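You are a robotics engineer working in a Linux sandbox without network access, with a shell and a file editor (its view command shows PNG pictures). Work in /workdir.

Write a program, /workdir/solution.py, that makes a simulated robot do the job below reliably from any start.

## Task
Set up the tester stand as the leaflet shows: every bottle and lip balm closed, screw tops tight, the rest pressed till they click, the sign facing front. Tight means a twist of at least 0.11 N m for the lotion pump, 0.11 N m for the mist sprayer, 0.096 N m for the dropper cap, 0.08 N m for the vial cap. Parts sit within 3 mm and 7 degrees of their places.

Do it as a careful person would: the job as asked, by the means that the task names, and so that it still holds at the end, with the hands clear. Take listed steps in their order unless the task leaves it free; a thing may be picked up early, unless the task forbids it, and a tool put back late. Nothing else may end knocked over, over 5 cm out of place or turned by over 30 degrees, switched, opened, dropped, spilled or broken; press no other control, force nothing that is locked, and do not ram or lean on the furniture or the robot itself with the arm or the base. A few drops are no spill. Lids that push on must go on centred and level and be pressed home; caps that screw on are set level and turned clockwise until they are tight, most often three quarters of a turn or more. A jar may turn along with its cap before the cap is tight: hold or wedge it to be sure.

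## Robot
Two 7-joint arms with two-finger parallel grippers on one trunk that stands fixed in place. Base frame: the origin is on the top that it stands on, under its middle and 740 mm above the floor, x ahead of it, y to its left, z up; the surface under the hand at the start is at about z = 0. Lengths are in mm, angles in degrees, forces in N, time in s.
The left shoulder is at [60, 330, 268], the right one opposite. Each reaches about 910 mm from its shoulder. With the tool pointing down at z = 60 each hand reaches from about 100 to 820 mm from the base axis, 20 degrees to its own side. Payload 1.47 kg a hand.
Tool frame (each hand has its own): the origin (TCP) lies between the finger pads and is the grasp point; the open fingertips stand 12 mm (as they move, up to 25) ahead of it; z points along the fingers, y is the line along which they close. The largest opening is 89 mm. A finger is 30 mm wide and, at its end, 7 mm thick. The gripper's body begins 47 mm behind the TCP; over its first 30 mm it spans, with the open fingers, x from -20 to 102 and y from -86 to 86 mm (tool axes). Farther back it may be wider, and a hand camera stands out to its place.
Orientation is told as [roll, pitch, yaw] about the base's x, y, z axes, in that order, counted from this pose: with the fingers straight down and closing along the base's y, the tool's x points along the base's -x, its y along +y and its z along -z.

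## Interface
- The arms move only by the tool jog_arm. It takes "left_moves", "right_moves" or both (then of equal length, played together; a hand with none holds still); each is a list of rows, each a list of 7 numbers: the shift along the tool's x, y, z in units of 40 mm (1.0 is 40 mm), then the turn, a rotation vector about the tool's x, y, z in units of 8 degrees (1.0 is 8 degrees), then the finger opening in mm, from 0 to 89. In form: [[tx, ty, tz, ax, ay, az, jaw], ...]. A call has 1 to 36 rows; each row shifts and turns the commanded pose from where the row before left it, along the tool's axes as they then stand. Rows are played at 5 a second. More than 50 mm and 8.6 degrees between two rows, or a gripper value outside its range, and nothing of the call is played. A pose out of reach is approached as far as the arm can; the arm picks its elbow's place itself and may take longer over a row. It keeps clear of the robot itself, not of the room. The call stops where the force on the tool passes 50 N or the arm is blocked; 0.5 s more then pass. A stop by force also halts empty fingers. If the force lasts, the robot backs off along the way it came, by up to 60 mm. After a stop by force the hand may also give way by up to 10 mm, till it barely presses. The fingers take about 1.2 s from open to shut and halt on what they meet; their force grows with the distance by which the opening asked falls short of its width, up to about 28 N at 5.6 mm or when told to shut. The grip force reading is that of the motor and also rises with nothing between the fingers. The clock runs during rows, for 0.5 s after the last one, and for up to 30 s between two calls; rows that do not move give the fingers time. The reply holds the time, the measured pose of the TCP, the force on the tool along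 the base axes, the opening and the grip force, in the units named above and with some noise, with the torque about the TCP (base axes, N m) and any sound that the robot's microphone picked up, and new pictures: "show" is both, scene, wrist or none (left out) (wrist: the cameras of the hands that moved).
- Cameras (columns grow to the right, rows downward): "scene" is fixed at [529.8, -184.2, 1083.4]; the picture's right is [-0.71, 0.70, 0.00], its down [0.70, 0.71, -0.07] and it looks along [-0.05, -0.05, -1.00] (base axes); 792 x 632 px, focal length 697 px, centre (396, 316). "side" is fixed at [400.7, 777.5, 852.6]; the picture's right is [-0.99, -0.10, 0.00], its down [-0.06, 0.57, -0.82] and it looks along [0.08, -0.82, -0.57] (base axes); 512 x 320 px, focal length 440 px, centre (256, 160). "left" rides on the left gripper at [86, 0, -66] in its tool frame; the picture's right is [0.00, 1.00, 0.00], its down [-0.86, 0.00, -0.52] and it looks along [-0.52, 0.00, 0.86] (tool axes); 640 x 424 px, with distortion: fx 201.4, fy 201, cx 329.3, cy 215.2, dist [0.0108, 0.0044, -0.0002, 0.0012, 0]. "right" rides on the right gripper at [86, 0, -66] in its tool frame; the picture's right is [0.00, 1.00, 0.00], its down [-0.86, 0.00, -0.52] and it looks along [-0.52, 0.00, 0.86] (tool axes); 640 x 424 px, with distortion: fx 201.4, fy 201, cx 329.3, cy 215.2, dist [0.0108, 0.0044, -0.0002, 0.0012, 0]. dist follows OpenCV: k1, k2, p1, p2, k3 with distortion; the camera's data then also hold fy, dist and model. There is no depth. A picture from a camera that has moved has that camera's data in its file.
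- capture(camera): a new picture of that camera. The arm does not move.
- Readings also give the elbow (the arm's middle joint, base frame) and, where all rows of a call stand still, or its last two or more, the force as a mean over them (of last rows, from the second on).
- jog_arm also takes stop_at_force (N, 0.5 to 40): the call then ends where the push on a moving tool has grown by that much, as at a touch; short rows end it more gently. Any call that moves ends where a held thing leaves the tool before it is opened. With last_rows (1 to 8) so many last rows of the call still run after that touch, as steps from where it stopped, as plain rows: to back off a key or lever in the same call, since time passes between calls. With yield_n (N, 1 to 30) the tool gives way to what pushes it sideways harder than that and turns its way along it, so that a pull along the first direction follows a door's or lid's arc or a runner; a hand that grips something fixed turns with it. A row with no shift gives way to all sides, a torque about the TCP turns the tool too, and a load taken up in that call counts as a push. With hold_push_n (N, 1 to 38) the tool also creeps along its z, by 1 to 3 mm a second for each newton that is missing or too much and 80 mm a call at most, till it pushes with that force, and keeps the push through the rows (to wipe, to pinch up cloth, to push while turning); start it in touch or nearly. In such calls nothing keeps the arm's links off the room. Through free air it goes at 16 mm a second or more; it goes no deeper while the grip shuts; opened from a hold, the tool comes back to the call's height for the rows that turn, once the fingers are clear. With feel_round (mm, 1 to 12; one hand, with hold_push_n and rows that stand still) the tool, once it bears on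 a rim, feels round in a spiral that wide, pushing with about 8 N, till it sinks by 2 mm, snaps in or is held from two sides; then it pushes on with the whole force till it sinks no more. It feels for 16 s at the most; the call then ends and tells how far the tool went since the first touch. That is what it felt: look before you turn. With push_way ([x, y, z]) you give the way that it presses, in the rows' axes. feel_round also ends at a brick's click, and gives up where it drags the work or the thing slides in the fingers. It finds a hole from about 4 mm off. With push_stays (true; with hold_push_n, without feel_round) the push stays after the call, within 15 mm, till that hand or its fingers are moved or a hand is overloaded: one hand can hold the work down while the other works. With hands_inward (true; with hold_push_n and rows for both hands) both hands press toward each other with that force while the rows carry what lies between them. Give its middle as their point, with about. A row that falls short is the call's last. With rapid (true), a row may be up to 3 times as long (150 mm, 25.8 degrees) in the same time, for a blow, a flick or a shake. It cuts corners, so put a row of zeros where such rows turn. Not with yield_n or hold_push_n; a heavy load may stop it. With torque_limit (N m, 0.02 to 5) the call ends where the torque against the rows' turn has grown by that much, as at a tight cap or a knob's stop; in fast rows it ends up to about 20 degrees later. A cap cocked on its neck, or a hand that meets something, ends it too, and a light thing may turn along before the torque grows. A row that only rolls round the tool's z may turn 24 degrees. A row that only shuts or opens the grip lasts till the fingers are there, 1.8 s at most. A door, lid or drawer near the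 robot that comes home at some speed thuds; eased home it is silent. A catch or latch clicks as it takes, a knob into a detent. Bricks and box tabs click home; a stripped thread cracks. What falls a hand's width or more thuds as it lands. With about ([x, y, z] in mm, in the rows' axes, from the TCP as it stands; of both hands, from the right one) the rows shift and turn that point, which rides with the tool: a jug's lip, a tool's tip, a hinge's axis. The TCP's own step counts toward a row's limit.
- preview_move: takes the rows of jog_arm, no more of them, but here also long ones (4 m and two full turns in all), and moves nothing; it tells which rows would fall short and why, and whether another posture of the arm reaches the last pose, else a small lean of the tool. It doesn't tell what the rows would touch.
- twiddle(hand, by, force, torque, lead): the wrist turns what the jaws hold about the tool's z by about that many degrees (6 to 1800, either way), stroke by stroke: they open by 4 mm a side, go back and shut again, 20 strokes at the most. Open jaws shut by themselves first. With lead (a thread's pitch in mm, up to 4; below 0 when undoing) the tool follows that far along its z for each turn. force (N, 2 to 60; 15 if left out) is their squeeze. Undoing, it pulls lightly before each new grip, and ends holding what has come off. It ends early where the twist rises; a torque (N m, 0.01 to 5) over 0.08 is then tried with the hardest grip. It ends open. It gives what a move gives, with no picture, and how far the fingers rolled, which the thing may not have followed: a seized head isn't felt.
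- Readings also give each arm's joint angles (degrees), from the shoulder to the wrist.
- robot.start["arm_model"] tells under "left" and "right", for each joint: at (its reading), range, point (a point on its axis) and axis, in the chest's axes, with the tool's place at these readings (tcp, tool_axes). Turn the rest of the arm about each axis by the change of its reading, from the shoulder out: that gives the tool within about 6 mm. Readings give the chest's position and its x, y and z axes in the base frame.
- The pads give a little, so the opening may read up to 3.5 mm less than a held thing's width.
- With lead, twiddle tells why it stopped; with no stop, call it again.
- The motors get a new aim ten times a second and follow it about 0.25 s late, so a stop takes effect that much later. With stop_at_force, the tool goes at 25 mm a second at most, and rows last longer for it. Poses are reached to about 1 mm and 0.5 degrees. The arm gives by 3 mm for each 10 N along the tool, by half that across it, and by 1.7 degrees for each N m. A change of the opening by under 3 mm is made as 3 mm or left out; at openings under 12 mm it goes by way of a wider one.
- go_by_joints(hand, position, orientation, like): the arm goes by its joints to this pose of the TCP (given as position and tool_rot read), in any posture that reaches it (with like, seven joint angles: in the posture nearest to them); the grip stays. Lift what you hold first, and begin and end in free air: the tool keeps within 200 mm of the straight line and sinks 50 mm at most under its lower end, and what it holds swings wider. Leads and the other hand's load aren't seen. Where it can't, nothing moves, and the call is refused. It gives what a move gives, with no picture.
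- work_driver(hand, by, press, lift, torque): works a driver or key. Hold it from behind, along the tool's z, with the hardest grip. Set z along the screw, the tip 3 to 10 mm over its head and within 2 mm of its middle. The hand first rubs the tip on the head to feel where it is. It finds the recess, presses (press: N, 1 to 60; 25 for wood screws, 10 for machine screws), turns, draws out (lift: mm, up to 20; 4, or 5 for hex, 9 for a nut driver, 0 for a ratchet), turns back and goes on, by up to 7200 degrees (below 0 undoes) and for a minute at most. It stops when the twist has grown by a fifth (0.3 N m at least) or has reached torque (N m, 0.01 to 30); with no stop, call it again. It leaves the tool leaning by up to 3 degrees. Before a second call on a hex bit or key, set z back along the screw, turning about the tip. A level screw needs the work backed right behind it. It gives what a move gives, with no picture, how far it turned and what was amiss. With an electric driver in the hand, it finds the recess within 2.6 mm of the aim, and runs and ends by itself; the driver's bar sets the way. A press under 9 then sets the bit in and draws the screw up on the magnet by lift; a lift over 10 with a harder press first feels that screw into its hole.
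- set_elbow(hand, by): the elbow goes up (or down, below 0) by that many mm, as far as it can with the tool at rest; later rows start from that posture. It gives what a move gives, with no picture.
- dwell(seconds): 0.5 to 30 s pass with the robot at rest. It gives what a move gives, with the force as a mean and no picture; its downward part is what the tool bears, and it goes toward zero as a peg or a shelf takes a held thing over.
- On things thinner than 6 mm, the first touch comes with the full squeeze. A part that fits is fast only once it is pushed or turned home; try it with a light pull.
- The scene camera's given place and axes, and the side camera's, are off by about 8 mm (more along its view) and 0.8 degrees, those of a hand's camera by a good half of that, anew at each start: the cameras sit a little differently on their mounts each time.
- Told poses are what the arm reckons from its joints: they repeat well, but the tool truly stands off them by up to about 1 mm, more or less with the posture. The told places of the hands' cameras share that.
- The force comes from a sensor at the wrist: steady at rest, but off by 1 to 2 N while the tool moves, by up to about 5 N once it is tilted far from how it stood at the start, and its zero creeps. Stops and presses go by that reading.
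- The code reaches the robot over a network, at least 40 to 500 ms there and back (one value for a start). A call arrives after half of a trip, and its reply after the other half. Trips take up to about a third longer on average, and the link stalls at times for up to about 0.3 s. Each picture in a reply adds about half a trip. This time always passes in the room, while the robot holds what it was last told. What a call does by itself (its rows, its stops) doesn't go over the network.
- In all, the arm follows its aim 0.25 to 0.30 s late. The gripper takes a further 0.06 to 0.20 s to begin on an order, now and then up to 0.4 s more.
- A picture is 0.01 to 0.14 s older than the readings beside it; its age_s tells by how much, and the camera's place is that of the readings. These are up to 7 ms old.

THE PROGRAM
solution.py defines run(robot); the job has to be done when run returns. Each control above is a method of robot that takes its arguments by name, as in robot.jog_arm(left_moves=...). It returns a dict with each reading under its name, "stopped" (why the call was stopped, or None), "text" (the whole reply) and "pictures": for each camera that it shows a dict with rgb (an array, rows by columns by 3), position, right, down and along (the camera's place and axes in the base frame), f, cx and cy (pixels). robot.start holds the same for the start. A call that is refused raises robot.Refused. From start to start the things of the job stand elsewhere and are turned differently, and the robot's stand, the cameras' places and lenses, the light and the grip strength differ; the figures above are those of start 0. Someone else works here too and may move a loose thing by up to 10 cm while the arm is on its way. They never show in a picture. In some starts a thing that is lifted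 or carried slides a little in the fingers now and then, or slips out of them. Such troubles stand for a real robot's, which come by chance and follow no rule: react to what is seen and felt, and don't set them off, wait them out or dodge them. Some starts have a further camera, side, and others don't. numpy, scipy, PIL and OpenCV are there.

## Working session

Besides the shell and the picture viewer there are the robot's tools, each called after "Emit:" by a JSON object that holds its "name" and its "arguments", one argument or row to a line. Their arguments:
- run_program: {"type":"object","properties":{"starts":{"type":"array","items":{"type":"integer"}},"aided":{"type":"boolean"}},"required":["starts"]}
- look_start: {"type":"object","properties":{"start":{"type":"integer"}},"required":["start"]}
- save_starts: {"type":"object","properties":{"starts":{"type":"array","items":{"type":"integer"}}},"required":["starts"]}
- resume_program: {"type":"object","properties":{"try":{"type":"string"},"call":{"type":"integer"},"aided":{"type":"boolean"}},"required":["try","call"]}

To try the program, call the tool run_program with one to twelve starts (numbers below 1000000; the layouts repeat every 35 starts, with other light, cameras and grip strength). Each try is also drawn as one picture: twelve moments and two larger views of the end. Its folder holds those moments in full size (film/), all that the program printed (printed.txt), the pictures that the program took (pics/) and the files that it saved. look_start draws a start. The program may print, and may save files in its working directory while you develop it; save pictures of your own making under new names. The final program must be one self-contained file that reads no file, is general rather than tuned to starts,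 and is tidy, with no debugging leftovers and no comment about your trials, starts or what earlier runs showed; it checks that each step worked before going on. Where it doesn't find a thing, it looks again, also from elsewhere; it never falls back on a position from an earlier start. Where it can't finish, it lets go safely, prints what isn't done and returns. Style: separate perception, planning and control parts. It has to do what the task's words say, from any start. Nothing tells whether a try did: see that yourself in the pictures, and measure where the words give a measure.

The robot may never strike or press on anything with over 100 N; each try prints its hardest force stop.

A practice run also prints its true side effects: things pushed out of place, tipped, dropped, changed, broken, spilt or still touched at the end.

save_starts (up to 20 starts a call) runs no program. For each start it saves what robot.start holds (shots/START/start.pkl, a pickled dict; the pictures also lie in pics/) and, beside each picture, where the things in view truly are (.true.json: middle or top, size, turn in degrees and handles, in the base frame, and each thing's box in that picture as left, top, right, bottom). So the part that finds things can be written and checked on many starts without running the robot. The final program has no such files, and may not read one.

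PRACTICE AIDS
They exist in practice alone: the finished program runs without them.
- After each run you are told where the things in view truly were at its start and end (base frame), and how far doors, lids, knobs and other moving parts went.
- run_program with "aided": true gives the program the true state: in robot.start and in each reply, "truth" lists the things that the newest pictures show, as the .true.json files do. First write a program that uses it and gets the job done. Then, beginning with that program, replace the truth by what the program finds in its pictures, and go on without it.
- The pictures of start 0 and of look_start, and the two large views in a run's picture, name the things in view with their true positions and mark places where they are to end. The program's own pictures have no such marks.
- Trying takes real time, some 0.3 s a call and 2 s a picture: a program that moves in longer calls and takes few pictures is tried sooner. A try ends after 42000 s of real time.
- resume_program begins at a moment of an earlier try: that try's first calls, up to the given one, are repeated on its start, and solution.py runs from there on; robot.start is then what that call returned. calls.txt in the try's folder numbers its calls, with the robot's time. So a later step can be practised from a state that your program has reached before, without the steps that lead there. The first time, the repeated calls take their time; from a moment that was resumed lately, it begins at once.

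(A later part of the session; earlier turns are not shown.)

```bash
cd /workdir/dev; ls; ls src; wc -l src/*; ls /workdir/runs | tail -20; ps aux --sort=-%cpu | head -5
```

```text
__pycache__
_t.py
a1.py
a2.py
age.py
armfit.py
build.py
cal1.py
cal2.py
cal3.py
collect.py
crop.py
dry.py
drycollect.py
dryjob.py
dryreal.py
ds.py
e1.py
e2.py
e3.py
e4.py
e5.py
e6.py
e7.py
e8.py
ed.py
exp.py
fl.py
fr.py
g.sh
harness.py
hd.py
hd031.pkl
hl.py
lg.sh
lyingcovers.pkl
measure.py
mk_surveys.py
mkhard.py
mont.py
old
out.txt
param.txt
pics.pkl
prof.py
rect.py
rl.py
rolls.py
show.py
src
sv.py
t1.py
t10.py
t2.py
t20.py
t23.py
t29.py
t3.py
t4.py
t5.py
t6.py
t7.py
t8.py
tar.py
tbody.py
tcap.py
tcap2.py
tclose.py
tcov.py
tedge.py
thard.py
thold2.py
top.py
tpeek.py
tposes.py
tr.sh
track.py
tsearch.py
tshort.py
tsight.py
tsign.py
tsign2.py
tsv.py
tway.py
tway2.py
tway3.py
tway4.py
u1.py
u2.py
u3.py
u4.py
u5.py
u6.py
u7.py
v1.py
v10.py
v2.py
v3.py
v4.py
v5.py
v6.py
v7.py
v8.py
v9.py
w1.py
w2.py
w3.py
w4.py
w5.py
w6.py
w7.py
w8.py
widths.py
worlds
x1.py
x2.py
xk.py
xv.py
y1.py
y2.py
y3.py
y4.py
y5.py
y6.py
y7.pkl
y7.py
y8.py
y9.py
__pycache__
a_geometry.py
b_robot.py
c_things.py
d2_parts.py
d3_search.py
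d4_judge.py
d_vision.py
e_planning.py
f_control.py
g_scout.py
h_skills.py
i_job.py
      0 src/__pycache__
    164 src/a_geometry.py
    127 src/b_robot.py
    208 src/c_things.py
    101 src/d2_parts.py
    370 src/d3_search.py
    266 src/d4_judge.py
    412 src/d_vision.py
    747 src/e_planning.py
    226 src/f_control.py
    157 src/g_scout.py
    429 src/h_skills.py
    181 src/i_job.py
   3388 total
038_start50
038_start51
038_start53
038_start54
038_start55
038_start56
038_start57
038_start59
039_start54
039_start55
040_start36
040_start37
040_start39
040_start43
040_start58
040_start60
040_start61
040_start62
040_start63
040_start64
USER       PID %CPU %MEM    VSZ   RSS TTY      STAT START   TIME COMMAND
root     19119  0.6  0.0      0     0 ?        I    17:59   0:36 [kdamond.0]
root         1  0.3  0.3  69016 15740 ?        S<Ll Dec30   8:11 /process_api --firecracker-init --addr 0.0.0.0:2024 --max-ws-buffer-size 32768 --block-local-connections --log-vsock-port 5002 --control-vsock-port 5001 --listen-vsock-port 2024 --tcp-readiness-only --auth-required
root     19568  0.0  0.0      0     0 ?        I    19:25   0:00 [kworker/0:1-events]wc: src/__pycache__: Is a directory
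```

```bash
cd /workdir/dev; cat src/d4_judge.py
```

```text
from d3_search import *
# ======================================================================================================================
# PERCEPTION: keeping track of the parts
# ======================================================================================================================

# How far a pose may be off, along and about the part's own axes; the x of a lying part is upright.
STANDING_SPREAD = np.array([3, 3, 0.4, 0.4, 0.4, 0.1])
LYING_SPREAD = np.array([0.4, 3, 3, 6, 0.8, 0.1])
PROPPED_SPREAD = np.array([2, 3, 3, 6, 6, 0.1])
SIGN_SPREAD = np.array([3, 3, 0.4, 1.5, 0.3, 2])
SEATED_SPREAD = np.array([1.5, 1.5, 0.4, 0.7, 0.7, 0.1])
TAKEN_STANDING_SPREAD = np.array([0.7, 1.0, 0.6, 1.2, 0.5, 0.3])
TAKEN_LYING_SPREAD = np.array([1.0, 1.0, 0.7, 1.2, 1.5, 0.3])
CARRIED_SPREAD = np.array([0.3, 0.6, 1.0, 0.6, 0.4, 0.3])
SLIPPED_SPREAD = np.array([0.5, 0.7, 0.7, 0.7, 1.2, 0.3])
HOLLOW = 0.3                                     # the hollowness that tells an open end from a closed one


def is_lying(pose):
    return abs(pose[2, 2]) < 0.95


def spread_of(kind, pose):
    return SIGN_SPREAD if kind.length else LYING_SPREAD if is_lying(pose) else STANDING_SPREAD


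def flipped(kind, pose):
    """The pose of a part that fills the same space the other way round."""
    return along(carry(pose, UP * kind.height), -pose[:3, 2])


def hollowness(views, kind, pose, screens):
    """How much darker a cap's foot looks inside its mouth than around it; None if no view shows that end."""
    pose = fit_part(views, kind, pose, screens, SLIPPED_SPREAD, reaches=(2.0, 1.3)).pose
    bore, found = kind.mouth[1], []
    rim, inside = (carry(pose, ring(radius, 0, 24)) for radius in ((bore + kind.width / 2) / 2 - 0.1, bore - 1.8))
    for view in views:
        seen = view.sees(rim, screens) & view.sees(inside, screens)
        if angle_between(view.eye - pose[:3, 3], -pose[:3, 2]) < 70 and seen.sum() > 10:
            tones = view.tones().mean(2)
            on_rim, within, side, core = (sample(tones, view.project(points)) for points in (
                rim[seen], inside[seen], carry(pose, kind.skin(3)), carry(pose, ring(bore / 2, 0, 12))))
            found.append(max(np.median(on_rim - within), np.percentile(side, 70) - np.median(core) - 0.4))
    return np.mean(found) if found else None


def lustre(view, kind, pose, level, screens):
    """How bright one end of a clear cover looks, less what its rim is brighter than its inside; NaN if it is hidden."""
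    green, radius = view.tones()[..., 1], kind.width / 2
    disc = carry(pose, np.vstack([ring(share * radius, level, 16) for share in (0.3, 0.55, 0.72)]))
    rings = carry(pose, np.array([ring(radius - inward, level, 32) for inward in (0.2, 0.7, 1.2, 3.0)]))
    disc, rings = disc[view.sees(disc, screens)], rings[:, view.sees(rings[1], screens) & view.sees(rings[3], screens)]
    if len(disc) < 13 or rings.shape[1] < 11:
        return np.nan
    tones = sample(green, view.project(rings))
    return np.median(sample(green, view.project(disc))) - np.median(tones[:3].max(0) - tones[3])


def closedness(views, kind, pose, screens, on_end):
    """How much more a clear cover's top looks closed than its foot.

    The closed end catches the light when the cover is on end; when it lies, that end is the duller one.
    """
    gains = []
    for view in views:
        seen = fit_part([view], kind, pose, screens, SLIPPED_SPREAD, reaches=(2.0, 1.3)).pose
        gains.append(lustre(view, kind, seen, kind.height, screens) - lustre(view, kind, seen, 0.0, screens))
    gains = [gain for gain in gains if np.isfinite(gain)]
    return np.mean(gains or [0.0]) * (1 if on_end else -1)


def wrong_way_round(views, kind, pose, screens, on_end):
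    """Whether the views show that a cap or a cover has its mouth at the end that is taken for its top."""
    if kind.clear:
        return closedness(views, kind, pose, screens, on_end) < -0.03
    if not kind.is_cap:
        return False
    foot, top = (hollowness(views, kind, each, screens) for each in (pose, flipped(kind, pose)))
    return (HOLLOW if top is None else top) > (HOLLOW if foot is None else foot)


def on_flank(world, kind, middle, heading, flank):
    """The pose of a part that lies on one of its flanks, with its middle over a point."""
    axis = direction(heading, 90 - flank[0])
    return along(np.r_[middle[:2], world.ground(middle) + flank[1]] - axis * kind.middle, axis)


def across_mat_edge(world, kind, middle, heading):
    """The poses, with its middle over a point, in which a part lies with one end on the mat and one on the bench."""
    ends = world.ground(middle + np.outer([-kind.middle - 3, kind.height - kind.middle + 3], direction(heading)))
    pitches = np.degrees(np.arcsin((ends[1] - ends[0]) / (kind.height * np.array([1.1, 0.7]))))
    poses = [along(middle - axis * kind.middle, axis) for axis in direction(heading, pitches) if ends[0] != ends[1]]
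    return [shifted(pose, UP * (ends.min() - carry(pose, kind.skin(3))[:, 2].min())) for pose in poses]


def fit_resting(views, world, kind, pose, screens):
    """Fits a loose part. One that lies does so on a flank, unless the edges say clearly that it is propped up.

    One that stands at the mat's edge may do so on either level.
    """
    if not is_lying(pose):
        rises = np.maximum(world.ground(carry(pose, ring(kind.width / 2, 0, 8))) - pose[2, 3], 0)
        return max((fit_around(views, kind, shifted(pose, UP * rise), screens, STANDING_SPREAD, 6)
                    for rise in {0.0, *rises[rises > MAT_TOP / 2]}), key=lambda fit: fit.share)
    middle, axis = carry(pose, UP * kind.middle), pose[:3, 2]
    slides = [(0, 0, z, 0, 0, 0) for z in ((0, -2, 2) if kind.short else (0, -3, 3, -6, 6))]
    fits = [best_fit(views, kind, on_flank(world, kind, middle, azimuth(axis), flank), screens, LYING_SPREAD, slides)
            for flank in kind.flanks if kind.short or abs(flank[0] - angle_between(axis, UP)) < 25]
    fits += [best_fit(views, kind, bridging, screens, LYING_SPREAD + [0.4, 0, 0, 0, 2, 0], slides[:3])
             for bridging in across_mat_edge(world, kind, middle, azimuth(axis))]
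    pitches = [(0, 0, 0, 0, angle, 0) for angle in ((0, -20, 20) if kind.short else (0,))]
    propped = best_fit(views, kind, pose, screens, PROPPED_SPREAD, pitches)
    return max([*fits, replace(propped, share=propped.share - 0.12)], key=lambda fit: fit.share)


def likely_rests(views, world, kind, middle, screens):
    """Of all the ways in which a short part can stand or lie near a point, the few that explain the views best."""
    poses = [on_flank(world, kind, middle, heading, flank) for flank in kind.flanks for heading in range(0, 360, 12)]
    poses += [upright(np.r_[middle[:2], world.ground(middle)])] * kind.stands
    shifts, scores = sheet(-5, 5, -5, 5, 0, 1.25), []
    shifts[:, 2] = world.ground(middle + shifts) - world.ground(middle)
    views = [view for view in views if view.sees(middle[None], screens)[0]]
    for pose in poses:
        outlines = [(view, *part_outline(kind, pose, view.eye, 2.5)) for view in views]
        scores.append(sum((edge_support(view, carry(pose, points) + shifts[:, None], tangents @ pose[:3, :3].T)
                           for view, points, tangents in outlines), np.zeros(len(shifts))))
    chosen = []
    for i in np.argsort(-np.max(scores, axis=1)):
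        if all(angle_between(poses[i][:3, 2], other[:3, 2]) > 25 for other in chosen):
            chosen.append(shifted(poses[i], shifts[scores[i].argmax()]))
    return chosen[:3]


def reconsidered(views, world, kind, fit, screens, margin):
    """The fit of a short part; or that of another way in which it can rest, if that is better by a margin."""
    middle = carry(fit.pose, UP * kind.middle)
    rests = likely_rests(views, world, kind, middle, screens) if kind.short and fit.share < 0.88 - margin else []
    rival = max((fit_resting(views, world, kind, pose, screens) for pose in rests), key=lambda f: f.share, default=fit)
    return rival if rival.share > fit.share + margin else fit


def same_way_round(kind, pose, known):
    """Of the two poses in which a cap or a cover has the same outline, the one that is more like the known pose."""
    return flipped(kind, pose) if (kind.clear or kind.is_cap) and known[:3, 2] @ pose[:3, 2] < -0.5 else pose


def exact_pose(views, world, sighting):
    """A sighted part's pose from its edges, with the question settled which end is which."""
    kind, screens = sighting.kind, world_screens(world, sighting.kind.name)
    fit = reconsidered(views, world, kind, fit_resting(views, world, kind, sighting.pose, screens), screens, 0.03)
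    pose = same_way_round(kind, fit.pose, world.parts.get(kind.name, fit.pose))
    wrong = kind.name not in world.sure and wrong_way_round(views, kind, pose, screens, not is_lying(pose))
    return flipped(kind, pose) if wrong else pose


def tell_covers_apart(views, world):
    """Swaps the two clear covers if the edges say that each has the other's size."""
    screens = world_screens(world, *COVERS)
    shares = {(name, place): fit_resting(views, world, KINDS[name], world.parts[place], screens).share
              for name in COVERS for place in COVERS}
    if shares[COVERS] + shares[COVERS[::-1]] > sum(shares[name, name] for name in COVERS):
        world.swap(*COVERS)


def take_stock(views, world, wanted=(), centre=None, radius=np.inf):
    """Brings the poses of the loose parts up to date, and searches afresh for the wanted ones and the missing ones."""
    loose = [name for name in KINDS if name not in world.seated and name != "sign"]
    search = Search(views, world, world.others(*loose), centre, radius)
    found, unsure = {}, [name for name in loose if name in world.parts and name not in wanted]
    for _ in range(2):
        for name in unsure:
            sighting = search.climb(KINDS[name], world.middle(name), world.parts[name][:3, 2])
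            if sighting.plausible:
                found[name] = sighting
                search.explain(sighting.kind, sighting.pose)
        unsure = [name for name in unsure if name not in found]
    for name in unsure:
        there = search.sighting(KINDS[name], world.middle(name), world.parts[name][:3, 2])
        if there.in_view > 2 and there.score < -0.2 * there.area:
            world.missing.add(name)
    moved_away = {name: sighting for name, sighting in found.items() if sighting.score > 1.5 * sighting.area
                  and np.linalg.norm(sighting.middle - world.middle(name)) > 5}
    fresh = search.find([name for name in loose if name in (*wanted, *world.missing) and name not in found])
    fresh = {name: s for name, s in fresh.items() if name in wanted or s.in_view > 1 and s.score > 1.5 * s.area}
    world.missing = (world.missing | set(wanted)) - {*found, *fresh}
    world.parts.update({name: sighting.pose for name, sighting in fresh.items() if name not in world.parts})
    for name, sighting in {**moved_away, **fresh}.items():
        world.parts[name] = exact_pose(views, world, sighting)
    if set(COVERS) <= set(fresh):
        tell_covers_apart(views, world)


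def sign_pose(views, world):
    """The sign's pose from its edges, about where it was thought to be or where its colours show; or None."""
    guesses = [pose for pose in (world.parts.get("sign"), find_sign(views, world.stand)) if pose is not None]
    fits = [best_fit(views, KINDS["sign"], pose, world_screens(world, "sign"), SIGN_SPREAD,
                     [(0, y, 0, 0, 0, 0) for y in (0, -2.5, 2.5)]) for pose in guesses]
    return max([fit for fit in fits if fit.share > 0.4], key=lambda fit: fit.share, default=Fit(None, 0, 0, 0, 0)).pose


def is_askew(hold):
    """Whether a part is held otherwise than across its axis."""
    return abs(hold[1, 2]) > 0.18


def between_jaws(kind, local):
    """How a part, given in the tool frame, lies once the jaws have centred it."""
    if is_askew(local):
        return shifted(local, carry(local, UP * kind.height / 2) * [0, -1, 0])
    middle, axis = carry(local, UP * kind.middle) * [1, 0, 1], unit(local[:3, 2] * [1, 0, 1])
    across = np.array([0, np.sign(local[1, 1]) if kind.length else 1.0, 0])
    return make_pose(np.c_[np.cross(across, axis), across, axis], middle - axis * kind.middle)


def likely_slips(view, kind, hold, ways):
    """Poses to which a held part may have slid, along one of the ways, and swung; those that explain the view first."""
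    points, tangents = part_outline(kind, hold, view.eye, 2.0)
    slides = (np.array(ways)[:, None] * steps(0, 12 if kind.short else 28, 0.8)[:, None]).reshape(-1, 3)
    poses, scores = [], []
    for swing in steps(-12, 12, 2.0):
        poses.append(shifted(nudged(kind, hold, np.array([0, 0, 0, 0, swing, 0])), slides))
        support = edge_support(view, carry(poses[-1], points), tangents @ poses[-1][0, :3, :3].T)
        scores.append(support - 0.004 * np.linalg.norm(slides, axis=1) - 0.004 * abs(swing))
    chosen = []
    for pose in np.vstack(poses)[np.argsort(-np.concatenate(scores))[:100]]:
        if all(parting(kind, pose, other) > 2 for other in chosen):
            chosen.append(pose)
    return chosen[:5]


def parting(kind, a, b):
    """How far apart two poses put a part's ends."""
    ends = np.array([np.zeros(3), UP * kind.height])
    return np.linalg.norm(carry(a, ends) - carry(b, ends), axis=1).max()


def fit_hold(views, kind, hold, spread, ways):
    """Fits a held part's pose to views in the tool frame. If it is clearly not as thought, it has slid along a way."""
    fit = fit_part(views, kind, hold, Screens(), spread)
    if fit.near > 0.85:
        return fit

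    def merit(each):
        return each.near * min(each.count / max(fit.count, 1), 1) - 0.005 * parting(kind, each.pose, fit.pose)

    rival = max((fit_part(views, kind, pose, Screens(), SLIPPED_SPREAD)
                 for pose in likely_slips(views[-1], kind, hold, ways)), key=merit)
    global LAST; LAST = fit, rival, merit(rival)  # DEBUG
    return rival if merit(rival) > fit.near + 0.16 else fit


def sign_lean(world):
    """How far the top of the seated sign is off the middle of its slot, towards the front or the back."""
    return abs(carry(np.linalg.inv(world.home("sign")) @ world.parts["sign"], UP * KINDS["sign"].height)[1])


def fit_seated(views, world, name):
    """Fits the pose of a part in the stand, together with what it sits on. The sign may lean in its slot."""
    kind, screens = KINDS[name], world_screens(world, *beneath(name))
    if kind.length:
        poses = [world.home(name) @ make_pose(turn(0, lean), np.zeros(3)) for lean in steps(-7, 7, 1.0)]
        return max((fit_part(views, kind, pose, screens, SEATED_SPREAD, (2.0, 1.3)) for pose in poses),
                   key=lambda fit: fit.share)
    raised = 0.0 if name in world.closed else kind.travel
    fit = fit_around(views, stack(name, raised), world.parts[name], screens, SEATED_SPREAD, 4)
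    return replace(fit, pose=make_pose(world.stand[:3, :3], fit.pose[:3, 3]))
```

```bash
cd /workdir/dev; cat src/h_skills.py; cat src/i_job.py
```

```text
from g_scout import *
# ======================================================================================================================
# CONTROL: taking, setting, screwing and pressing
# ======================================================================================================================


class Skills:
    """What a hand does with one part. Each skill checks its own result and raises Trouble where that is amiss."""

    NEAR = 28.0                                  # the height above a grip from which the last look is taken
    LEAD, TURNING_PUSH, HARDEST_PRESS = 3.0, 17.0, 42.0
    SIDESTEPS = np.vstack([np.zeros(3), ring(1.0, 0, 6)[[3, 0, 2, 5, 4, 1]], ring(1.9, 0, 10), ring(2.8, 0, 12)])

    def __init__(self, rig, scout):
        self.rig, self.scout = rig, scout
        self.turned = {}                         # how far each top has been screwed since it was set on
        self.misses = dict.fromkeys(KINDS, 0)    # how often each part has not gone into its place

    @property
    def world(self):
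        return self.rig.world

    def sight(self, views, name):
        """Corrects a loose part's pose from new views, and makes sure that it has not been moved or rolled away.

        The last view counts most, since the arm's own errors are there the most like those at the grip.
        """
        world, kind, screens = self.world, KINDS[name], world_screens(self.world, name)
        before, spread = world.parts[name], spread_of(kind, world.parts[name])
        fit = fit_around(views, kind, before, screens, spread, 2 if kind.length else 5)
        last = fit_part(views[-1:], kind, fit.pose, screens, np.minimum(spread / 2, 0.6), reaches=(2.0, 1.3))
        print("SIGHT", name, f"{fit.share:.2f} {last.share:.2f} n{last.count} d{fit.doubt:.2f}", carry(last.pose, UP * kind.middle) - world.middle(name))  # DEBUG
        if last.count > 15 and last.near < 0.73:
            last = reconsidered(views[-1:], world, kind, last, screens, 0.17)
            print("AGAIN", f"{last.share:.2f}", carry(last.pose, UP * kind.middle) - world.middle(name), round(angle_between(last.pose[:3, 2], before[:3, 2])))  # DEBUG
        pose = same_way_round(kind, last.pose, before)
        if last.count > 15 and last.share < 0.35 or angle_between(pose[:3, 2], before[:3, 2]) > 30:
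            raise Trouble(f"the {name} is no longer as it was")
        if last.count > 15 or fit.count > 15 and fit.share > 0.45:
            world.parts[name] = pose

    def grip_pose(self, name, transfer):
        """Where the tool has to be to take a part as planned, now that its pose is known better."""
        kind, pose = KINDS[name], self.world.parts[name]
        low = tool_for(transfer.pick.low, transfer.hold, pose, keep_heading=kind.length > 0)
        return shifted(low, UP * max(floor_at(self.world, kind, pose) - pad_bottom(low, transfer.span), 0))

    def reach_round(self, hand, low, name):
        """Lowers the open fingers on both sides of a part."""
        for height in (12.0, 0.0):
            short = hand.feel_down(shifted(low, UP * height), pace=3.0, force=4.0)
            if short + height > 2.5 and hand.stopped or short > 4:
                hand.arm.in_vain.append(low)
                raise Trouble(f"the fingers did not get down to the {name} ({hand.stopped or 'the arm fell short'})")

    def pick(self, hand, name, transfer):
        rig, world, kind, stroke = self.rig, self.world, KINDS[name], transfer.pick
        rig.approach(hand, stroke)
        views = [rig.view(hand.side)]
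        self.sight(views, name)
        hand.glide(shifted(self.grip_pose(name, transfer), UP * self.NEAR))
        views.append(rig.view(hand.side))
        self.sight(views, name)
        low = self.grip_pose(name, transfer)
        free = rig.room(hand, handled=name).fits(shifted(low, UP * 0.5), stroke.opening)
        if not free and apart(low, stroke.low)[0] > 2.5:
            raise Trouble(f"there is no room for the fingers at the {name}")
        self.reach_round(hand, low, name)
        hand.set_jaw(0)
        felt = min(set(COVERS) - world.seated, key=lambda cover: abs(KINDS[cover].width - hand.width), default=name)
        if name in COVERS and felt != name and transfer.span == kind.width and hand.grips(KINDS[felt].width):
            world.swap(*COVERS)
            hand.set_jaw(stroke.opening)
            raise Trouble(f"the {name} turns out to be the {felt}")
        if not (hand.grips(transfer.span) or is_askew(transfer.hold) and hand.width > kind.width - 4):
            width = hand.width
            hand.set_jaw(stroke.opening)
            hand.arm.in_vain.append(low)
            raise Trouble(f"the fingers closed to {width:.0f} mm where the {name} should be")
        source = world.parts.pop(name)
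        hand.held, hand.hold = kind, between_jaws(kind, np.linalg.inv(hand.pose) @ source)
        hand.taken, hand.span, hand.downward = hand.hold, transfer.span, None
        hand.rise()
        spread = TAKEN_LYING_SPREAD if is_lying(source) else TAKEN_STANDING_SPREAD
        self.measure_hold(hand, [rig.view(hand.side)], spread)

    def nudge(self, hand, name, stroke, shift):
        """Slides a loose part along with the shut fingertips."""
        self.rig.approach(hand, stroke)
        self.reach_round(hand, stroke.low, name)
        hand.move(shifted(stroke.low, shift), pace=2.0, stop_at_force=5.0)
        way = unit(shift)
        pushed = (hand.pose[:3, 3] - stroke.low[:3, 3]) @ way - PUSH_GAP
        print("NUDGE", name, f"{pushed:.1f} of {np.linalg.norm(shift) - PUSH_GAP:.0f}", hand.stopped)  # DEBUG
        if hand.stopped:
            hand.arm.in_vain.append(stroke.low)
        self.world.parts[name] = shifted(self.world.parts[name], way * max(pushed, 0))
        hand.move(shifted(hand.pose, -way * min(PUSH_GAP + pushed, PUSH_GAP)), pace=2.0)
        hand.rise()

    def check_grip(self, hand):
        """Makes sure that the part is still between the fingers as it was; if it is gone, it is sought below them."""
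        kind, below = hand.held, hand.pose[:3, 3]
        if hand.grips(hand.span):
            return
        if hand.width > 2 and hand.grips(hand.width):
            hand.span = hand.width
            if is_askew(hand.hold):
                return
            raise Trouble(f"the {kind.name} has slid out of its grip")
        hand.held, below[2] = None, self.world.ground(below) + kind.width / 2
        self.world.parts[kind.name] = along(below - [kind.middle, 0, 0], direction(0.0))
        self.world.mark_lost(kind.name)
        raise Trouble(f"the {kind.name} slipped out of the fingers")

    def measure_hold(self, hand, views, spread=CARRIED_SPREAD):
        """Looks how a part is held. It slides downwards if at all; when just taken, it may be off along its axis."""
        self.check_grip(hand)
        if is_askew(hand.hold):
            return
        down, axis, before = unit(-UP @ hand.pose[:3, :3] * [1, 0, 1]), hand.hold[:3, 2], hand.downward
        ways = [down, axis, -axis] if before is None else [down, unit(down + before), before]
        fit = fit_hold([view.in_tool_frame() for view in views], hand.held, hand.hold, spread, ways)
        print("HOLD", f"{fit.near:.2f} n{fit.count} d{fit.doubt:.2f}", carry(fit.pose, UP * hand.held.middle) - carry(hand.hold, UP * hand.held.middle), f"{angle_between(fit.pose[:3, 2], hand.hold[:3, 2]):.1f}")  # DEBUG
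        hand.hold, hand.downward = fit.pose, down

    def check_way_up(self, hand, views):
        """Makes sure that a cap or a clear cover, which is now upright, has its closed end at the top."""
        kind, views = hand.held, [view.in_tool_frame() for view in views]
        print("WAYUP", closedness(views, kind, hand.hold, Screens(), True) if kind.clear else kind.is_cap and hollowness(views, kind, flipped(kind, hand.hold), Screens()))  # DEBUG
        if self.world.sure.get(kind.name) != "touch" and wrong_way_round(views, kind, hand.hold, Screens(), True):
            self.upside_down(hand, "sight")

    def upside_down(self, hand, told_by):
        self.world.sure[hand.held.name] = told_by
        hand.hold = hand.hold @ make_pose(turn(1, 180.0), UP * hand.held.height)
        raise Trouble(f"the {hand.held.name} is held upside down")

    def bring(self, hand, stroke):
        """Carries the held part to the top of a stroke, and looks whether it has slid on the way."""
        self.rig.approach(hand, stroke)
        self.measure_hold(hand, [self.rig.view(hand.side)])

    def let_go(self, hand, opening):
        """Opens the fingers on a part that rests on something, and withdraws."""
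        self.world.parts[hand.held.name] = hand.pose @ hand.hold
        hand.held = None
        hand.set_jaw(opening)
        hand.rise()

    def lay_down(self, hand, stroke, pose):
        """Leaves the held part loose, at about that pose."""
        kind = hand.held
        self.bring(hand, stroke)
        low, room = tool_for(stroke.low, hand.hold, pose, keep_heading=kind.length > 0), self.rig.room(hand)
        if is_askew(hand.hold) or not (room.fits(shifted(low, UP * 2.5), stroke.opening)
                                       and can_reach(hand.arm, room, hand.joints, low)):
            low = stroke.low
        hand.move(shifted(low, UP * 8), pace=5.0, stop_at_force=4.0)
        if not hand.stopped:
            spare = pad_bottom(low, hand.span) - floor_at(self.world, kind, pose)
            hand.feel_down(shifted(low, -UP * np.clip(spare, 3, 15)))
        if hand.width < 2:
            self.check_grip(hand)
        self.let_go(hand, stroke.opening)

    def setting_pose(self, hand, stroke):
        """Where the tool has to be to set the held part in place, as it is now held."""
        kind, target, room = hand.held, resting_place(self.world, hand.held.name), self.rig.room(hand)
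        low = tool_for(stroke.low, hand.hold, target, keep_heading=kind.length > 0)
        distance, angle = apart(low, stroke.low)
        free = room.fits(shifted(low, UP * 2.5), stroke.opening) and can_reach(hand.arm, room, hand.joints, low)
        if pad_bottom(low, kind.width) < target[2, 3] + kind.reach - 3 or not free and max(distance, angle) > 3:
            raise Trouble(f"the {kind.name} has shifted too far in the fingers")
        return low

    def aim(self, hand, stroke):
        """Looks past the held part at its place. Returns the tool pose that sets it there."""
        rig, world, kind = self.rig, self.world, hand.held
        low, depth = self.setting_pose(hand, stroke), entry_depth(kind)
        rim = carry(resting_place(world, kind.name), ring(kind.width / 2, depth, 12))

        def screens_at(pose):
            return hand_screens(pose, hand.width) + part_screens(kind, pose @ hand.hold) + world_screens(world, kind.on)

        views, above = [], shifted(low, UP * (depth + (18 if kind.length else 8)))
        for pose in plan_peeks(hand.arm, rig.room(hand), hand.joints, above, hand.opening, hand.load, rim, screens_at):
            hand.glide(pose)
            views.append(rig.view(hand.side))
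        self.measure_hold(hand, views)
        self.check_way_up(hand, views)
        if not kind.on:
            self.measure_stand(views)
        elif not self.measure_seated(views, kind.on):
            raise Trouble(f"the {kind.on} is not seen in its place")
        return self.setting_pose(hand, stroke)

    def measure_stand(self, views):
        stand, share = fit_stand(views, self.world.stand, world_screens(self.world))
        print("STAND", f"{share:.2f}", stand[:3, 3] - self.world.stand[:3, 3])  # DEBUG
        if share < 0.3:
            raise Trouble("the stand is not where it was")
        self.world.stand = stand

    def measure_seated(self, views, name):
        """Corrects the pose of a part in the stand. Tells whether the views show it there."""
        fit = fit_seated(views, self.world, name)
        print("SEATED", name, f"{fit.share:.2f} n{fit.count} d{fit.doubt:.2f}", fit.pose[:3, 3] - self.world.parts[name][:3, 3], carry(np.linalg.inv(self.world.stand), fit.pose[:3, 3]))  # DEBUG
        if fit.share > 0.3 and fit.count > 15:
            self.world.parts[name] = fit.pose
        return self.world.parts[name] is fit.pose

    def confirm_seated(self, hand, name):
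        """Makes sure that a part is in its place: by a look from where the hand is, or else from the front."""
        if not (self.measure_seated([self.rig.view(hand.side)], name)
                or self.measure_seated(self.scout.look_at_seated(hand, name), name)):
            self.world.mark_lost(name)
            raise Trouble(f"the {name} is not seen in its place")

    def lower(self, hand, low):
        """Lowers the held part towards the tool pose low till it meets something. Returns how far above low that is."""
        kind = hand.held
        force, pace = (3.0, 0.7) if kind.on else (6.0, 1.1)
        for height, speed in ((engagement(kind) + 3, 2.5 * pace), (-6.0, pace)):
            if hand.height > low[2, 3] + height + 1.5:
                hand.feel_down(shifted(low, UP * height), speed, force)
                self.check_grip(hand)
                if hand.stopped:
                    print("INSERT", kind.name, f"gap {hand.height - low[2, 3]:.1f} foot {(hand.pose @ hand.hold)[2, 3]:.1f}", hand.pose[:2, 3] - low[:2, 3])  # DEBUG
                    return hand.height - low[2, 3]
        if kind.name not in HOLES:
            raise Trouble(f"the {kind.name} found nothing to rest on")
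        return hand.height - low[2, 3]

    def insert(self, hand, stroke, low):
        """Lowers the held part till it rests in its place. Where it meets a rim, it feels about for its way in.

        A small push-on top must then be felt to drop, since it may also give way in the fingers. A screw top is not
        lifted off its neck, since it would take its bottle along if it has caught the thread. A roomy cap or cover
        that does not begin to go down is upside down.
        """
        kind = hand.held
        slack = max(0.45 * engagement(kind), 2.5)
        hand.glide(shifted(low, UP * (entry_depth(kind) + 7)))
        gap = self.lower(hand, low)
        if (kind.clear or kind.is_cap and kind.twist) and gap > entry_depth(kind) - 2.5:
            self.upside_down(hand, "touch")
        if gap < slack:
            return
        self.measure_hold(hand, [self.rig.view(hand.side)])
        before, low = low, self.setting_pose(hand, stroke)
        gap = (hand.pose @ hand.hold)[2, 3] - (low @ hand.hold)[2, 3]
        goal = engagement(kind) + 4 if kind.twist else min(slack, gap - 4) if kind.on and not kind.clear else slack
        gap = self.feel_about(hand, low, gap, goal, self.SIDESTEPS[int(max(apart(before, low)) < 1):])
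        if gap >= goal or gap >= slack and gap - hand.feel_round(3.5) >= 7.5:
            self.misses[kind.name] += 1
            raise Trouble(f"the {kind.name} does not go into its place")

    def feel_about(self, hand, low, gap, goal, sidesteps):
        """Lifts the held part and lowers it a little to each side, till its gap above low is under goal. Returns that.
< truncated lines 261-310 >
...) < 5:
                    return
                drawn = max(drawn - 2.0, -9.0)
            print("TIP FAILED", across, from_home(first), from_home(-first))  # DEBUG
            self.check_grip(hand)
            hand.move(shifted(hand.pose, UP * (depth + 10)))
        raise Trouble(f"the {kind.name} does not go into its place")

    def set_in_place(self, hand, stroke):
        world, kind, name = self.world, hand.held, hand.held.name
        self.bring(hand, stroke)
        low = self.aim(hand, stroke)
        clicks = hand.clicks
        if kind.length:
            self.tip_in(hand, low)
            self.slide_off(hand)
        else:
            self.insert(hand, stroke, low)
        self.let_go(hand, stroke.opening)
        world.parts[name], self.turned[name] = resting_place(world, name), 0.0
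        world.seated.add(name)
        if hand.clicks > clicks and not kind.twist or name in HOLES:
            self.mark_closed(name)
        self.confirm_seated(hand, name)

    def slide_off(self, hand):
        """Lets the sign rock to rest between the barely opened fingers, which then slide off it upwards."""
        hand.play([], KINDS["sign"].width + 3.3, rest=8)
        hand.move(shifted(hand.pose, UP * 32), pace=3.0)

    def straighten(self, hand, name):
        """Sets the sign upright if it leans in its slot."""
        for _ in range(3):
            print("LEAN", round(sign_lean(self.world), 1))  # DEBUG
            if sign_lean(self.world) < 3:
                return self.mark_closed(name)
            stroke = plan_straightening(hand.arm, self.rig.room(hand, [name]), hand.joints)
            self.rig.approach(hand, stroke)
            self.reach_round(hand, stroke.low, name)
            hand.set_jaw(0)
            self.slide_off(hand)
            hand.rise()
            self.confirm_seated(hand, name)
        raise Trouble(f"the {name} leans in its slot")

    def mark_closed(self, name):
        self.world.parts[name] = shifted(self.world.parts[name], -UP * KINDS[name].travel)
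        self.world.closed.add(name)

    def come_over(self, hand, name, stroke):
        """Brings the empty hand over a part in the stand. Returns the stroke's low pose, corrected by a look."""
        before = self.world.parts[name][:3, 3]
        self.rig.approach(hand, stroke)
        hand.glide(shifted(stroke.low, UP * self.NEAR))
        self.measure_seated([self.rig.view(hand.side)], name)
        return shifted(stroke.low, (self.world.parts[name][:3, 3] - before) * [1, 1, 0])

    def screw(self, hand, name):
        """Turns a top till the twist is well over what it needs, pushing down so that its bottle stays put.

        A top that binds before it has gone a turn is cocked; it is turned back to find its thread.
        """
        kind, world, turned, binds = KINDS[name], self.world, self.turned, 0
        stroke, arc = plan_turning(hand.arm, self.rig.room(hand, handled=name), kind, world.parts[name], hand.joints)
        low, limit = self.come_over(hand, name, stroke), turned[name] + 1300

        def grip_at(angle):
            return low @ upright(UP * np.clip(self.LEAD * turned[name] / 360, 0, kind.travel), angle)

        self.reach_round(hand, grip_at(0.0), name)
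        while turned[name] < limit and binds < 4:
            tare = hand.force
            hand.set_jaw(0)
            if not hand.grips(kind.width):
                if hand.width < kind.width - 3:
                    world.mark_lost(name)
                raise Trouble(f"the fingers do not find the {name}")
            push = self.TURNING_PUSH + 5 * (turned[name] > 850)
            for share in (0.6, 1.0):
                hand.bear_down(share * push, tare)
            angle = hand.roll(arc, self.LEAD, pace=6.0, torque_limit=1.5 * kind.twist)
            stopped = bool(hand.stopped)
            hand.ease_off()
            turned[name] += angle
            print("SCREW", name, round(turned[name]), f"sunk {low[2, 3] - hand.height:.1f}", stopped)  # DEBUG
            tight = stopped and turned[name] > 360
            if stopped and not tight:
                binds, angle = binds + 1, angle + hand.roll(-angle - 10, self.LEAD, torque_limit=3 * kind.twist)
                turned[name] = max(turned[name] - arc, 0.0)
            hand.set_jaw(stroke.opening)
            if tight:
                hand.rise()
                return self.mark_closed(name)
            if angle > 100:
                hand.glide(grip_at(angle / 2))
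            hand.glide(grip_at(0.0))
        raise Trouble(f"the {name} does not get tight")

    def press(self, hand, name):
        """Presses a top with the shut fingertips, harder and harder, till it clicks."""
        kind, world = KINDS[name], self.world
        stroke = plan_pressing(hand.arm, self.rig.room(hand, [name]), kind, world.parts[name], hand.joints)
        low = self.come_over(hand, name, stroke)
        hand.glide(shifted(low, UP * 6), rest=2)
        tare, clicks = hand.force, hand.clicks
        first = hand.feel_down(shifted(low, -UP * 8)) - 8
        if not hand.stopped or first < -2.5:
            world.mark_lost(name)
            raise Trouble(f"the fingertips do not find the {name}")
        for force in np.arange(10.0, self.HARDEST_PRESS + 1, 8.0):
            if hand.clicks == clicks:
                hand.bear_down(force, tare)
        hand.ease_off()
        hand.move(shifted(low, UP * (first + 1)))  # DEBUG
        last = hand.feel_down(shifted(low, -UP * 10)) - 10  # DEBUG
        print("PRESS", name, f"first {first:.1f} last {last:.1f} top {hand.height - fingertip(0):.1f}", hand.clicks - clicks)  # DEBUG
        hand.rise()
        if hand.clicks == clicks:
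            raise Trouble(f"the {name} does not click")
        self.mark_closed(name)
from h_skills import *
# ======================================================================================================================
# THE JOB
# ======================================================================================================================


class Job:
    """The leaflet's steps, in its order."""

    TRIES = 8
    AWKWARD = 20.0                               # the cost of a plan from which on it pays to move things first
    ROLL = 27.0                                  # how far a lying part may roll when the mat is shaken

    def __init__(self, robot):
        self.rig = Rig(robot)
        self.scout = Scout(self.rig)
        self.skills = Skills(self.rig, self.scout)
        self.way_back = None                     # the stroke and the pose with which the held part was taken

    @property
    def world(self):
        return self.rig.world

    def plan(self, name, source, without=()):
        """How the right hand would take a part from source to its place; without names parts to leave out."""
        hand, there = self.rig.right, resting_place(self.world, name)
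        room = self.rig.room(hand, [name, *without], [(name, source), (name, there)], handled=name)
        return plan_setting(hand.arm, room, name, hand.joints, source)

    def cost_onward(self, name, pose, without=()):
        transfer = self.plan(name, pose, without)
        return transfer.cost if transfer else np.inf

    def take(self, hand, name, transfer):
        d = lambda st: (round(azimuth(st.low[:3, 0]) - 135), round(np.degrees(np.arcsin(st.low[2, 0]))), st.opening, round(float(st.cost), 1))  # DEBUG
        print("PLAN", name, f"{transfer.cost:.1f}", hand.side, f"span{transfer.span:.0f}", transfer.hold[:3, 3], d(transfer.pick), d(transfer.place))  # DEBUG
        self.way_back = transfer.pick, self.world.parts[name]
        self.skills.pick(hand, name, transfer)

    def stage(self, hand, name, limit):
        """Moves a part to where, and turns it to how, it is easier to take. Returns False if that costs over limit."""
        world, kind, source = self.world, KINDS[name], self.world.parts[name]
        self.rig.park(self.rig.other(hand))
        room, best = self.rig.room(hand, handled=name), None
        for stand_in in stand_ins(kind) if is_lying(source) else [StandIn(kind, kind)]:
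            if limit - stand_in.cost > self.AWKWARD - 3 and stand_in.tightness(room, source) < limit:
                plan = partial(stand_in.plan, hand.arm, room, hand.joints, source)
                found = best_leaving(world, name, world.middle(name), plan, partial(self.cost_onward, name),
                                     limit - stand_in.cost)
                best, limit = (found, found[0].cost + stand_in.cost - 2) if found else (best, limit)
        if best:
            self.take(hand, name, best[0])
            self.skills.lay_down(hand, best[0].place, best[1])
        return bool(best)

    def clear_beside(self, name, cost):
        """Moves a neighbour away, if a part is then taken for much less than cost. Tells whether it did."""
        world, pose = self.world, self.world.parts[name]
        gaps = {other: nearest(carry(pose, KINDS[name].skin(6)), carry(its_pose, KINDS[other].skin(6)))
                for other, its_pose in world.others(name, "sign", *world.seated, *world.missing)}
        costs = {other: self.cost_onward(name, pose, [other]) for other in gaps if gaps[other] < 40}
        for other in sorted(costs, key=lambda other: (costs[other], gaps[other])):
            if costs[other] + 10 <= cost:
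                self.scout.locate(self.rig.right, other)
                if any(self.stage(hand, other, 2 * self.AWKWARD + 10) for hand in self.rig.hands[::-1]):
                    return True
        return False

    def nudge(self, hand, name):
        """Pushes a low part out of a place that is too tight for a good grip. Tells whether it did."""
        if not (KINDS[name].short or is_lying(self.world.parts[name])):
            return False
        self.rig.park(self.rig.other(hand))
        best = plan_nudge(hand.arm, self.rig.room(hand, [name]), name, hand.joints)
        if best:
            self.skills.nudge(hand, name, *best)
        return bool(best)

    def make_easier(self, name, cost):
        """Moves a part, or its neighbour, if that is better than to take it as it lies. Tells whether it did."""
        right, left, fair = self.rig.right, self.rig.left, min(cost, 1.7 * self.AWKWARD)
        return (self.stage(right, name, fair - 3) or self.stage(left, name, fair - 8)
                or self.clear_beside(name, cost) or self.nudge(right, name) or self.nudge(left, name)
                or cost > fair and (self.stage(right, name, cost - 3) or self.stage(left, name, cost - 8)))

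    def fetch_and_set(self, name):
        rig = self.rig
        for moves_left in range(5, -1, -1):
            self.scout.locate(rig.right, name)
            transfer = self.plan(name, self.world.parts[name])
            cost = transfer.cost if transfer else np.inf
            if not (moves_left and cost > self.AWKWARD and self.make_easier(name, cost)):
                break
        if not transfer:
            raise Trouble(f"no way is found to bring the {name} to its place")
        rig.park(rig.left)
        self.take(rig.right, name, transfer)
        self.skills.set_in_place(rig.right, transfer.place)

    def put_down(self, hand):
        """Leaves what a hand holds where it is best taken up again; else where it came from; else right below."""
        world, kind = self.world, hand.held
        self.skills.check_grip(hand)
        hand.rise()
        room = self.rig.room(hand)
        best = None if kind.length or hand.span != kind.width else best_leaving(
            world, kind.name, hand.pose[:3, 3],
            lambda pose: plan_placing(hand.arm, room, kind, hand.joints, hand.hold, pose, floor_at(world, kind, pose)),
            lambda pose: min(self.cost_onward(kind.name, pose), 60))
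        for way in filter(None, (best, self.way_back)):
            try:
                return self.skills.lay_down(hand, *way)
            except Trouble as trouble:
                print(f"Putting down: {trouble}.")
            if not hand.held:
                return
            self.skills.check_grip(hand)
        hand.feel_down(shifted(hand.pose, -UP * hand.height), pace=8.0)
        self.skills.let_go(hand, hand.width + 12)
        world.missing.add(kind.name)

    def let_go_safely(self):
        """Puts down what a hand holds, and brings both hands into free air."""
        for hand in self.rig.hands:
            hand.ease_off()
            try:
                if hand.held:
                    self.put_down(hand)
            except Trouble as trouble:
                print(f"Putting down: {trouble}.")
            if not hand.held and hand.rise_to is not None and hand.jaw == 0 and hand.width > 5:
                hand.set_jaw(hand.width + 9)
            hand.rise()

    def secure(self, name):
        """Moves a part that could roll off the mat, once that is touched, to where it cannot."""
        try:
            print("STEP secure", name, room_to_roll(self.world, name))  # DEBUG
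            self.scout.locate(self.rig.right, name)
            if room_to_roll(self.world, name) < self.ROLL:
                any(self.stage(hand, name, 2 * self.AWKWARD + 10) for hand in self.rig.hands[::-1])
        except Trouble as trouble:
            print(f"Trouble: {trouble}.")
            self.let_go_safely()

    def do_step(self, name):
        world, kind, hand, skills = self.world, KINDS[name], self.rig.right, self.skills
        for _ in range(self.TRIES):
            if name in world.closed or kind.on and kind.on not in world.closed:
                return
            try:
                print("STEP", name)  # DEBUG
                if name not in world.seated:
                    self.fetch_and_set(name)
                if name not in world.closed:
                    (skills.screw if kind.twist else skills.press if kind.on else skills.straighten)(hand, name)
            except Exception as trouble:         # whatever is amiss, the step is begun anew from a safe state
                isinstance(trouble, Trouble) or __import__("traceback").print_exc(file=__import__("sys").stdout)  # DEBUG
                print(f"Trouble: {trouble}.")
                self.let_go_safely()

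    def carry_out(self):
        self.scout.survey()
        rooms = {name: room_to_roll(self.world, name) for name in self.world.parts}
        for name in sorted(rooms, key=rooms.get):
            if rooms[name] < self.ROLL:
                self.secure(name)
        for name in KINDS:
            self.do_step(name)
        self.rig.park(self.rig.right)


def run(robot):
    job = Job(robot)
    try:
        job.carry_out()
    except (Trouble, robot.Refused) as trouble:
        print(f"Giving up: {trouble}.")
        job.let_go_safely()
    undone = [name for name in KINDS if not job.world or name not in job.world.closed]
    print("Not done: " + ", ".join(undone) + "." if undone else "The stand is set up.")
```

```bash
cd /workdir/dev; cat thold2.py; cat build.py; sed -n 258,312p src/h_skills.py
```

```text
"""Development only: refits the doubtful holds of long parts in some runs."""
from rl import *
import glob
for d in sorted(sum([glob.glob(f'/workdir/runs/{a}*') for a in sys.argv[1:]],[])):
    r=Run(d.split('/')[-1])
    for l,p in r.before('HOLD'):
        if float(l[5:9])>0.85 and max(map(abs,map(float,re.search(r'\[(.*)\]',l).group(1).split())))<2: continue
        w,h=r.state(p[0]);v=r.view(p[0]);hh=h[v.name]
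        if not hh.get('held') or hh.get('hold') is None: continue
        k=KINDS[hh['held']] if isinstance(hh['held'],str) else KINDS[hh['held'].name]
        if k.short: continue
        down=unit(-UP@v.tool[:3,:3]*[1,0,1]);ax=hh['hold'][:3,2]
        fit=fit_hold([v.in_tool_frame()],k,hh['hold'],CARRIED_SPREAD,[down,ax,-ax])
        m=carry(fit.pose,UP*k.middle)-carry(hh['hold'],UP*k.middle)
        if np.linalg.norm(m)>2 or float(l[5:9])<.65: print(d[-11:],p[0],k.name,l[5:50],'->',f'{fit.near:.2f}',m,round(angle_between(fit.pose[:3,2],ax)),flush=True)
"""python build.py [final]: concatenates src into /workdir/solution.py (with logging and DEBUG lines unless final)."""
import sys,re
order='a_geometry b_robot c_things d_vision d2_parts d3_search d4_judge e_planning f_control g_scout h_skills i_job'.split()
final='final' in sys.argv;out=[]
for n in order:
    t=open(f'/workdir/dev/src/{n}.py').read()
    t=re.sub(r'^from \w+ import \*\n','',t,flags=re.M)
    if final: t=''.join(l for l in t.splitlines(True) if not l.rstrip().endswith('# DEBUG'))
    out.append(t.rstrip('\n'))
s='\n\n\n'.join(out)+'\n'
if not final:
    s+='''

_run = run
def run(robot):
    import sys, traceback, time
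    sys.path.insert(0, "/workdir/dev")
    import harness
    r = harness.Logged(robot)
    init = Job.__init__
    def hooked(self, robot):
        init(self, robot); r.job = self
        harness.restore(self, globals())
    Job.__init__ = hooked
    try:
        _run(r)
    except Exception:
        traceback.print_exc(file=r.out)
    print("CPU", round(time.process_time()), "WALL", round(time.time() - r.t0), "calls", r.n)
    sys.stdout = r.real
    print("".join(l for l in open("out.txt") if l.startswith(("Trouble", "Not done", "The stand", "Giving", "CPU", "Traceback", "Putting", "A view")))[-700:])
'''
open('/workdir/solution.py','w').write(s);print(len(s.splitlines()),'lines')
x=[a for a in sys.argv[1:] if a.endswith('.py')]
if x: open('/workdir/solution.py','a').write('\n'+open(x[0]).read()+'\nJob.carry_out=experiment\n')

    def feel_about(self, hand, low, gap, goal, sidesteps):
        """Lifts the held part and lowers it a little to each side, till its gap above low is under goal. Returns that.

        A top is easily lost in this way, so that at first only a few sides are tried; none if it has slid.
        """
        kind = hand.held
        slid = kind.short and parting(kind, hand.hold, hand.taken) > 2
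        for sidestep in sidesteps[:7 * (not slid) + 11 * self.misses[kind.name]] if kind.on else sidesteps:
            if gap < goal:
                break
            aim = shifted(low, turn(2, azimuth(low[:3, 1]) + 90) @ sidestep)
            hand.glide(shifted(hand.pose, UP * 3), pace=3.0)
            hand.glide(shifted(aim, UP * (gap + 3)), pace=2.0)
            gap = self.lower(hand, aim)
        return gap

    def square_up(self, hand, home):
        """Rests the sign's lower edge on the stand's top behind the slot: that levels it and tells how low it hangs."""
        on_top = home @ upright([0, 9, entry_depth(hand.held)])
        hand.glide(shifted(on_top @ np.linalg.inv(hand.hold), UP * 14))
        hand.feel_down(shifted(on_top @ np.linalg.inv(hand.hold), -UP * 8), pace=1.0, force=7.0)
        self.check_grip(hand)
        if hand.stopped:
            thought = hand.pose @ hand.hold
            print("SQUARE", f"{thought[2, 3] - on_top[2, 3]:.1f}", carry(np.linalg.inv(on_top), thought[:3, 3]))  # DEBUG
            hand.hold = np.linalg.inv(hand.pose) @ shifted(thought, UP * (on_top[2, 3] - thought[2, 3]))
        hand.move(shifted(hand.pose, UP * 12))

    def tip_in(self, hand, low):
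        """Puts the sign into its slot, which is barely longer: one corner first, which is drawn against the slot's end.

        Where a corner meets the stand's top, it is tried again a little to the side.
        """
        kind, home, depth = hand.held, low @ hand.hold, entry_depth(hand.held)
        first, drawn = np.array([-kind.length / 2, 0, 0]), -3.0

        def tipped(angle, *shift):
            return home @ make_pose(turn(1, -angle), first + shift) @ upright(-first) @ np.linalg.inv(hand.hold)

        def from_home(corner):
            return carry(np.linalg.inv(home) @ hand.pose @ hand.hold, corner) - corner

        for across in (0.0, -1.5, 1.5, -3.0, 3.0, 0.0, -4.5, 4.5):
            self.square_up(hand, home)
            hand.move(tipped(4, 7, across, depth + 6))
            hand.feel_down(tipped(4, 7, across, depth - 7), pace=1.0, force=4.0)
            if from_home(first)[2] < depth - 4:
                hand.move(tipped(4, drawn, across, depth - 7), pace=1.5, stop_at_force=6.0)
                end = from_home(first)[0] - 0.7 * bool(hand.stopped)
                hand.move(tipped(0, end, across, depth - 11), pace=1.2, stop_at_force=5.0)
                print("TIP", across, drawn, round(end, 1), bool(hand.stopped), from_home(first), from_home(-first))  # DEBUG
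                if from_home(-first)[2] < depth - 5 and self.lower(hand, tipped(0, end + 1, across / 2, 0)) < 5:
                    return
                drawn = max(drawn - 2.0, -9.0)
```

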